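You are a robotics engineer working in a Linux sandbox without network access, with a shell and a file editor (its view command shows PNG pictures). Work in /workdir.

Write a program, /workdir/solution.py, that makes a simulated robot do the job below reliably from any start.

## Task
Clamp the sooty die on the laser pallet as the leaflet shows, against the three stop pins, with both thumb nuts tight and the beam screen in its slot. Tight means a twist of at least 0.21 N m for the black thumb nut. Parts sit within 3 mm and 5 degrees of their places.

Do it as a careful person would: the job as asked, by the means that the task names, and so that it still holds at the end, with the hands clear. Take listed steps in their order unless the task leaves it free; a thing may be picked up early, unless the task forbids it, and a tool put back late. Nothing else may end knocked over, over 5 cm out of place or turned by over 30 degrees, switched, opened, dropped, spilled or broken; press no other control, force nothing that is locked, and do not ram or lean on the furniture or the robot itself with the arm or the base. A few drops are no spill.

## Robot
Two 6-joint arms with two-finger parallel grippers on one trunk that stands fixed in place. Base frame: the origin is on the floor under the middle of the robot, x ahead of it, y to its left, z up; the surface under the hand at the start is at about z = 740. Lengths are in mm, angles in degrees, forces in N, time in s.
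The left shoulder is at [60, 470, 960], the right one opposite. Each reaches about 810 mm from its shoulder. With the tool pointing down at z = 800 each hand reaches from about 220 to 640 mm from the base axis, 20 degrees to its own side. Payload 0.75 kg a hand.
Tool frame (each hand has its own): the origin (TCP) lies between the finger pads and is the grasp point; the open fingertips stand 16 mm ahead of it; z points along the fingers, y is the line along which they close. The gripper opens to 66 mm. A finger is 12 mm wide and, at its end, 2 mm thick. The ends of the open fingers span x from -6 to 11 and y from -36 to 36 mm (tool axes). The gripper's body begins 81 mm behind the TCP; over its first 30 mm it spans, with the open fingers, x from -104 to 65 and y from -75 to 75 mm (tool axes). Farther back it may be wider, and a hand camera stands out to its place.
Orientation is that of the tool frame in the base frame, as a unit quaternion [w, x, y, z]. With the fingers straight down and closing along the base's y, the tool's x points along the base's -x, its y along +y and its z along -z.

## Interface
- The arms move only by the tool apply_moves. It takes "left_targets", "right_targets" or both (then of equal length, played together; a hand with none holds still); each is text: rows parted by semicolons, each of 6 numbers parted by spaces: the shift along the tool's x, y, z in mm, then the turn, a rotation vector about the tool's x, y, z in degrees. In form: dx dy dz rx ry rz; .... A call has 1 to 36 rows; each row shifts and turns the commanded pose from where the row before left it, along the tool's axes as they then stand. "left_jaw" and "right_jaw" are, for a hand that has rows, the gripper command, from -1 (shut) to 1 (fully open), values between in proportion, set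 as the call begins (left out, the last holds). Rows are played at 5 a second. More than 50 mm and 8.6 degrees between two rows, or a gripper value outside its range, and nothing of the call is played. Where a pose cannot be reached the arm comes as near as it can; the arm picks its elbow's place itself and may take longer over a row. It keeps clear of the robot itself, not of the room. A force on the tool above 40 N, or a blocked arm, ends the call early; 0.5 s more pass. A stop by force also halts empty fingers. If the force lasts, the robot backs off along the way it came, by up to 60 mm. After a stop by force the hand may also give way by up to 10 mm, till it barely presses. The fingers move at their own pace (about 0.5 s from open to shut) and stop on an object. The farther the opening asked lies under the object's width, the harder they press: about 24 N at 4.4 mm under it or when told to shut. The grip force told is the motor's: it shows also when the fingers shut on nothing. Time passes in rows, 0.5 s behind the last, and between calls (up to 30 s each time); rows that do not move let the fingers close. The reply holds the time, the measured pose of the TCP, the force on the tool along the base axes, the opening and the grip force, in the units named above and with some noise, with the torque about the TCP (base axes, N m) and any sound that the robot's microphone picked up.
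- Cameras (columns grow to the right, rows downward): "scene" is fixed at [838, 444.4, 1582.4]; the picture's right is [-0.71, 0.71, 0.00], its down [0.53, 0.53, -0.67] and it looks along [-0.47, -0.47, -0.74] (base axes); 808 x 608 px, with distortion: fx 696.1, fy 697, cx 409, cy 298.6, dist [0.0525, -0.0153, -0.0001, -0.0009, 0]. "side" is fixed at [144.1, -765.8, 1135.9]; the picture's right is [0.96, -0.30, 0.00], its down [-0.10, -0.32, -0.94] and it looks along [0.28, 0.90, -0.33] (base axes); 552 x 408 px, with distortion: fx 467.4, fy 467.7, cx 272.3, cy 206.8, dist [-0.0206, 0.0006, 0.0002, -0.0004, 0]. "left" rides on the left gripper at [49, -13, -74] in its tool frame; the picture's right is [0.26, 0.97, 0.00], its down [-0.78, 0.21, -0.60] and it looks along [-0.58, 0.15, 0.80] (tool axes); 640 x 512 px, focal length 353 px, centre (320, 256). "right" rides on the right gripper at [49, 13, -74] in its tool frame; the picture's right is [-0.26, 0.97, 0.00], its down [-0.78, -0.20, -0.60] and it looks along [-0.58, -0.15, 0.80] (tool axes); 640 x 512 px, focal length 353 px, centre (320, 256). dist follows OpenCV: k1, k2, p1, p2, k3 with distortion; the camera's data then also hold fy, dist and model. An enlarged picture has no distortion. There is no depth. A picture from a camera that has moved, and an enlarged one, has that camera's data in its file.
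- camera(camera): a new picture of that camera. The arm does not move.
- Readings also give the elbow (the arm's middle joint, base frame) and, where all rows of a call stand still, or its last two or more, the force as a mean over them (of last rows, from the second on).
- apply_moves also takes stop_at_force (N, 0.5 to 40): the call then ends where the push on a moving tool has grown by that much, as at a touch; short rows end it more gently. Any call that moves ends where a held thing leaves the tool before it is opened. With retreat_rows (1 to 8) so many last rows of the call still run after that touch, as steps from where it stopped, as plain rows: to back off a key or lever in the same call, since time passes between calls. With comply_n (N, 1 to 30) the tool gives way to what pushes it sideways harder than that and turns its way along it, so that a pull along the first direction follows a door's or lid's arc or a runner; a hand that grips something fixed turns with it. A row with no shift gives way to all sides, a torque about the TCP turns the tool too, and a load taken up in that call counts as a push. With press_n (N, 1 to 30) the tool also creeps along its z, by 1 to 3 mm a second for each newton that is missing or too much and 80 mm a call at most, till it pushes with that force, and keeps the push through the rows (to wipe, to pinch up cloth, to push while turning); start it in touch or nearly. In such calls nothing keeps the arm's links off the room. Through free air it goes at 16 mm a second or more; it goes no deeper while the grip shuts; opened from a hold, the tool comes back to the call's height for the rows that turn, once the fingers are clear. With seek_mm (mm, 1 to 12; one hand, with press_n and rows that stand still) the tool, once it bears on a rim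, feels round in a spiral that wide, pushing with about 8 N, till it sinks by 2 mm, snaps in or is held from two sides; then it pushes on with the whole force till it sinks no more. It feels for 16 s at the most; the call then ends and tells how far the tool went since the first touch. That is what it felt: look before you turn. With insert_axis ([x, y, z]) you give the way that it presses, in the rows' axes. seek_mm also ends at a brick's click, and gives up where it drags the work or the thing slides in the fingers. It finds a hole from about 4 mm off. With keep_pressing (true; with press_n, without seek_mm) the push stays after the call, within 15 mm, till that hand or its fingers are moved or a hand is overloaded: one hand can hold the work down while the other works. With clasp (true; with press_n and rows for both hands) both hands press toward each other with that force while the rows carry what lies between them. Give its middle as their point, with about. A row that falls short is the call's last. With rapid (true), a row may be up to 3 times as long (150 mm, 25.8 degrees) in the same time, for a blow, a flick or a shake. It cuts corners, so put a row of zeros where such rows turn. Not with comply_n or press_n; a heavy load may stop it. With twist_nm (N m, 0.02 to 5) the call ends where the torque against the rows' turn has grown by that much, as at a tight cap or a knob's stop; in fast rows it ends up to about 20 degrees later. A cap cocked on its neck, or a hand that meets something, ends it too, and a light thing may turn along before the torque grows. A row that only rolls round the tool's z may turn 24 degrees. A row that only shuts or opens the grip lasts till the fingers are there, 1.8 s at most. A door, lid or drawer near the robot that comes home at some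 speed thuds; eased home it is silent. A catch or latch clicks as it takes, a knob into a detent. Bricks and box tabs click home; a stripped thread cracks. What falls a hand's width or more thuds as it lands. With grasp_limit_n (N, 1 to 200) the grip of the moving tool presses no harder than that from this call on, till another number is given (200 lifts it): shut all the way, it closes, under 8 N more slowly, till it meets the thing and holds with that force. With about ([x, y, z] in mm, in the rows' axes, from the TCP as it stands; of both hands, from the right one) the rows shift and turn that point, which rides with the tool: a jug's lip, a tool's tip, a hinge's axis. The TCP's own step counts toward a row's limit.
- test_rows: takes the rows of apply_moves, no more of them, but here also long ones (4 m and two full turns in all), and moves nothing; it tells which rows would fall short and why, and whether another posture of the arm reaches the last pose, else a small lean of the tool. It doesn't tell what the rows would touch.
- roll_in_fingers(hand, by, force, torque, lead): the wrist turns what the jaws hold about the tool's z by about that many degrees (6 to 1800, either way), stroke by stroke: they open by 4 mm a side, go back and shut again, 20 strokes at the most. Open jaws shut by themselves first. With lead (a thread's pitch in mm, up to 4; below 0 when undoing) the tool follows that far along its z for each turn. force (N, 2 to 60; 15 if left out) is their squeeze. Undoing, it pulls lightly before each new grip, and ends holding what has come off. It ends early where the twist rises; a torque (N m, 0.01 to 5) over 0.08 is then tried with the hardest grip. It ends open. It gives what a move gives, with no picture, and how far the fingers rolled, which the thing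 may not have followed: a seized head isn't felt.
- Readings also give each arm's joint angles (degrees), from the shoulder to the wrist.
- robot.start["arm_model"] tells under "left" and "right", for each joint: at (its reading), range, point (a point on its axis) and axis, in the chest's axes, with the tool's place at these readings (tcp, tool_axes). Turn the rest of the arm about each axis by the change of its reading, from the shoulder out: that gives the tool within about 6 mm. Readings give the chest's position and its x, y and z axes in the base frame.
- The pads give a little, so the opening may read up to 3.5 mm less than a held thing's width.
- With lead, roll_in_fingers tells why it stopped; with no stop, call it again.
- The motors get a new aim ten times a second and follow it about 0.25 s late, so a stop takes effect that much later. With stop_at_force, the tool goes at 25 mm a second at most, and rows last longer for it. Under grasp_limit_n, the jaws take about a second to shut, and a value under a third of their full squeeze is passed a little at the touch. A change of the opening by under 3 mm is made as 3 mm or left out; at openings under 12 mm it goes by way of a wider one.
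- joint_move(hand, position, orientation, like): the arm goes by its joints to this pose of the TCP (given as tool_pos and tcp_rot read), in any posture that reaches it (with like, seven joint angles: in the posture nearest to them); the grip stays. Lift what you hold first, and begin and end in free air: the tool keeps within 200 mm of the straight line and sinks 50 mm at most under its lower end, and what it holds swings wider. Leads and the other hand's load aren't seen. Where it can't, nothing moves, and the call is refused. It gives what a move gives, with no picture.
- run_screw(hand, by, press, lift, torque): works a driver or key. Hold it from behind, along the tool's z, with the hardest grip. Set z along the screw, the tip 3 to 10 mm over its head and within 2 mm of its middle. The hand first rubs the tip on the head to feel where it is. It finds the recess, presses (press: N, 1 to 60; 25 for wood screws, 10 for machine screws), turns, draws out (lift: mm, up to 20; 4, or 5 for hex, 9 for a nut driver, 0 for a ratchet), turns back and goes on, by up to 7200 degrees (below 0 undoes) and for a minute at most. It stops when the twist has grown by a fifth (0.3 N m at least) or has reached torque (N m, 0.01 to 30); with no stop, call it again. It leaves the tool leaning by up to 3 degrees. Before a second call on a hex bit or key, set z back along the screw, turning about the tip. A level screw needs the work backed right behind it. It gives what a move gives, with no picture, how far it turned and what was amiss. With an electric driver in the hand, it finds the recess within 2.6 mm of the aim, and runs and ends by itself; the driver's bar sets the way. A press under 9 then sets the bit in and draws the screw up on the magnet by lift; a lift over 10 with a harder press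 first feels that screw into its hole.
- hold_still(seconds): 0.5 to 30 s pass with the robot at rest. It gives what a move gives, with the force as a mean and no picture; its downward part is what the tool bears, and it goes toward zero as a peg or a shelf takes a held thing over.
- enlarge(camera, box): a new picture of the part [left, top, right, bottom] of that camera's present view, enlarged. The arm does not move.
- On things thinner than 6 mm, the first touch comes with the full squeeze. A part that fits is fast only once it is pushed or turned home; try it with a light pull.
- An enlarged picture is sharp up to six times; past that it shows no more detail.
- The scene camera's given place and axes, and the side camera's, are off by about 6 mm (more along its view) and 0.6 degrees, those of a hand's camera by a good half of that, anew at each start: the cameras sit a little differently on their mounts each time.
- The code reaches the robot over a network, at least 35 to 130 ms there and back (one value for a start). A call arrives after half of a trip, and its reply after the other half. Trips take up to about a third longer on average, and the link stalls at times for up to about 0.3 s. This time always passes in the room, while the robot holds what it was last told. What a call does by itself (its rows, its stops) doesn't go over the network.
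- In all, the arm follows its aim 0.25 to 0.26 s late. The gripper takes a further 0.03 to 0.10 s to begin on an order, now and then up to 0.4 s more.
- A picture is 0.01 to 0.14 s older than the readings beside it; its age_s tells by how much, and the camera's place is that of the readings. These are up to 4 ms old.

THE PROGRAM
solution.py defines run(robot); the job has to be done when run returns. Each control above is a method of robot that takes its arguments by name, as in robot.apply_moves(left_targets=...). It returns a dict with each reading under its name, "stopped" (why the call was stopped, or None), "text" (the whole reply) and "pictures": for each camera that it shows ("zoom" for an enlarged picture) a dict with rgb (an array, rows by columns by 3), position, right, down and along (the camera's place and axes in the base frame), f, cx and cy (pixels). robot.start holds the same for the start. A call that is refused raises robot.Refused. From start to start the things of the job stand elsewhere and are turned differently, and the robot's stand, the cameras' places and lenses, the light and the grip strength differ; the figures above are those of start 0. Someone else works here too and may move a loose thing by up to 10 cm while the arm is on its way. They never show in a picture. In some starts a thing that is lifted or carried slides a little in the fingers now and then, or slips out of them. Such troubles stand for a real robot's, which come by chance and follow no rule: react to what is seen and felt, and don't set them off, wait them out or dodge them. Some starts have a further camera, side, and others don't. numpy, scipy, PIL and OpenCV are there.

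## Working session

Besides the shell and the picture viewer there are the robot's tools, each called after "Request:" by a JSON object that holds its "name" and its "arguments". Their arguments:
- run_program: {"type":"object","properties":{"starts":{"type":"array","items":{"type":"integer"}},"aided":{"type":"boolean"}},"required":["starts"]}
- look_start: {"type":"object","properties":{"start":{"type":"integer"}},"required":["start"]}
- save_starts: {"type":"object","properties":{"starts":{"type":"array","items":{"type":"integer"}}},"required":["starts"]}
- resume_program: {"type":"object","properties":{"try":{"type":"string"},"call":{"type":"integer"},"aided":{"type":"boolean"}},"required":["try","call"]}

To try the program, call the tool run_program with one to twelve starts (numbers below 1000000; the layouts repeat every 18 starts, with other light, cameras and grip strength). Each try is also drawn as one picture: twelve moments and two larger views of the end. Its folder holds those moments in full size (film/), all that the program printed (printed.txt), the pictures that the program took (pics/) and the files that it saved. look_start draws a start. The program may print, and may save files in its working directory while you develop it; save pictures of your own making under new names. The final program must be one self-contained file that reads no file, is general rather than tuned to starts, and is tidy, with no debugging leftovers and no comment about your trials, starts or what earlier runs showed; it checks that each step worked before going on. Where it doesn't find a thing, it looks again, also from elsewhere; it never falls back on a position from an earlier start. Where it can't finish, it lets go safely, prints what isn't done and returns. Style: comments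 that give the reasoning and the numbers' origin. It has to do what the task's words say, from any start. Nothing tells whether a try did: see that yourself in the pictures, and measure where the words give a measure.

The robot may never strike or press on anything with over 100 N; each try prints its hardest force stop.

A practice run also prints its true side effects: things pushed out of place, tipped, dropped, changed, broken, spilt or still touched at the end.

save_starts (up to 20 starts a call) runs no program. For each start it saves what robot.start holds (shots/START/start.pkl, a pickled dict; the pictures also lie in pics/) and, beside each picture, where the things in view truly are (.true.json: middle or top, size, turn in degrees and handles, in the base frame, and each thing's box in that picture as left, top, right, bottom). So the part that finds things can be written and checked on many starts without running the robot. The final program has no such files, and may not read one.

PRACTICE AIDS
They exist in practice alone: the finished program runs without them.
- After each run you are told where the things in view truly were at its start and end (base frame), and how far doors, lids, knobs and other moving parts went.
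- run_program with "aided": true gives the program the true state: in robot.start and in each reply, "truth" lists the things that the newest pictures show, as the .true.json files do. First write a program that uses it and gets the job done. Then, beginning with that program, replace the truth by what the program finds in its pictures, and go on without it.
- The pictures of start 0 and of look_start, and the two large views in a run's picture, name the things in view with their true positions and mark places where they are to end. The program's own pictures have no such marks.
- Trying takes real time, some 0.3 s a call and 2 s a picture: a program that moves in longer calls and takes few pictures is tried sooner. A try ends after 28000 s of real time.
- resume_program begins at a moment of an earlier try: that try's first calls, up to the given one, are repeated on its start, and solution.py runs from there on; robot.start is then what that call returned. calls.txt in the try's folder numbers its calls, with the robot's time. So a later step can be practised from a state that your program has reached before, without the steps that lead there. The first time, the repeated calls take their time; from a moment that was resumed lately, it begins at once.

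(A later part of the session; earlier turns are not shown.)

View /workdir/runs/028_start213/film.png

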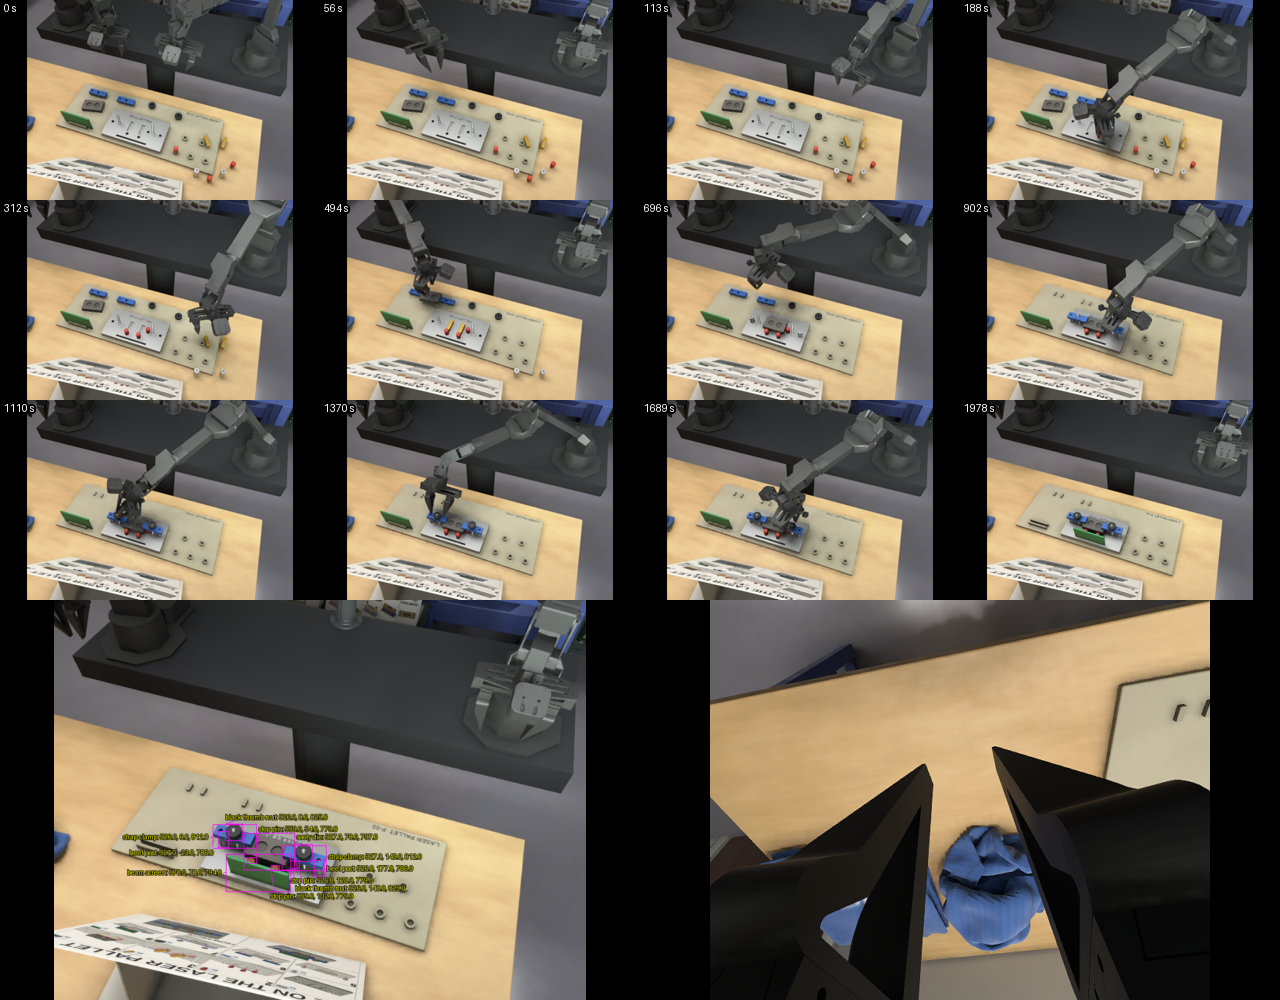

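```bash
cd /workdir && md5sum runs/028_start213/solution.py; grep -n -i "tight\|torque\|twist" solution.py | head -50; grep -n -i "roll_in\|twist" runs/028_start213/calls.txt | cut -c1-300 | tail -20
```

```text
0b4796da48ef82e8a44ccf1dc3ca772a  runs/028_start213/solution.py
4:straps, two thumb nuts, which are then tightened, and last the beam screen.
762:# The leaflet's steps, in its order. The nuts are tightened before the last one.
1802:# A nut's twist as it reads, in N m. Running free, that is under 0.1, mostly the wrist's friction.
1803:# Tight is the task's 0.21, that friction, and the reading's noise; the pads slip from about 0.4 on.
1804:FREE, SNUG, TIGHT = 0.15, 0.22, 0.40
2074:    def twist(self):
2075:        """The torque against turning a nut down, by the wrist's last joint, which has the least friction."""
2076:        return self.forward(self.q)[:3, 2] @ self.reply[self.side + "_torque"] / self.tool[2, 2]
2078:    def turn_nut(self, at, angle, span, wanted, twists):
2081:        Gives the angle reached, and whether the twist is as wanted. twists collects the readings.
2085:            # The robot's own stop on torque would come too late, so the twist is read every 15 degrees.
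2087:            running = max(twists[-5:]) < FREE and np.ptp(openings[-5:]) < 0.4
2092:            twists.append(self.twist)
2096:            if np.mean(twists[-2:]) > wanted or slipping and max(twists[-4:]) > wanted - 0.1:
2102:    def stroke(self, nut, sweep, start, wanted, twists):
2105:        Gives the angle of those, and whether the twist is as wanted.
2123:        end, reached = self.turn_nut(at, start, span, wanted, twists)
2134:        """Run the nut down till it takes the wanted twist. Tells if it got there."""
2139:        start, twists = 0, [FREE]
2142:            start, reached = self.stroke(nut, sweep, start, wanted, twists)
2144:            # A picture gives the height to 2 mm; a twist farther up than that is not from the strap.
2166:        self.tight = set()
2276:        self.tight.discard(nut)
2281:                # The twist may have dragged the pallet along.
2284:                    self.tight |= {nut} if wanted == TIGHT else set()
2288:        raise Hopeless("a thumb nut does not get tight")
2305:        # A toe presses the die outside its bar, so one strap tightened alone would tip it;
2306:        # and tightening one nut may ease the other.
2308:        for nut, wanted in ((first, SNUG), (second, TIGHT), (first, TIGHT), (second, TIGHT)):
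2331:        undone += ["a thumb nut is not tight"] * (2 - len(self.tight))
2332:        print("Not done: " + "; ".join(undone) if undone else "Done: all parts seen in place, both nuts tight.")
```

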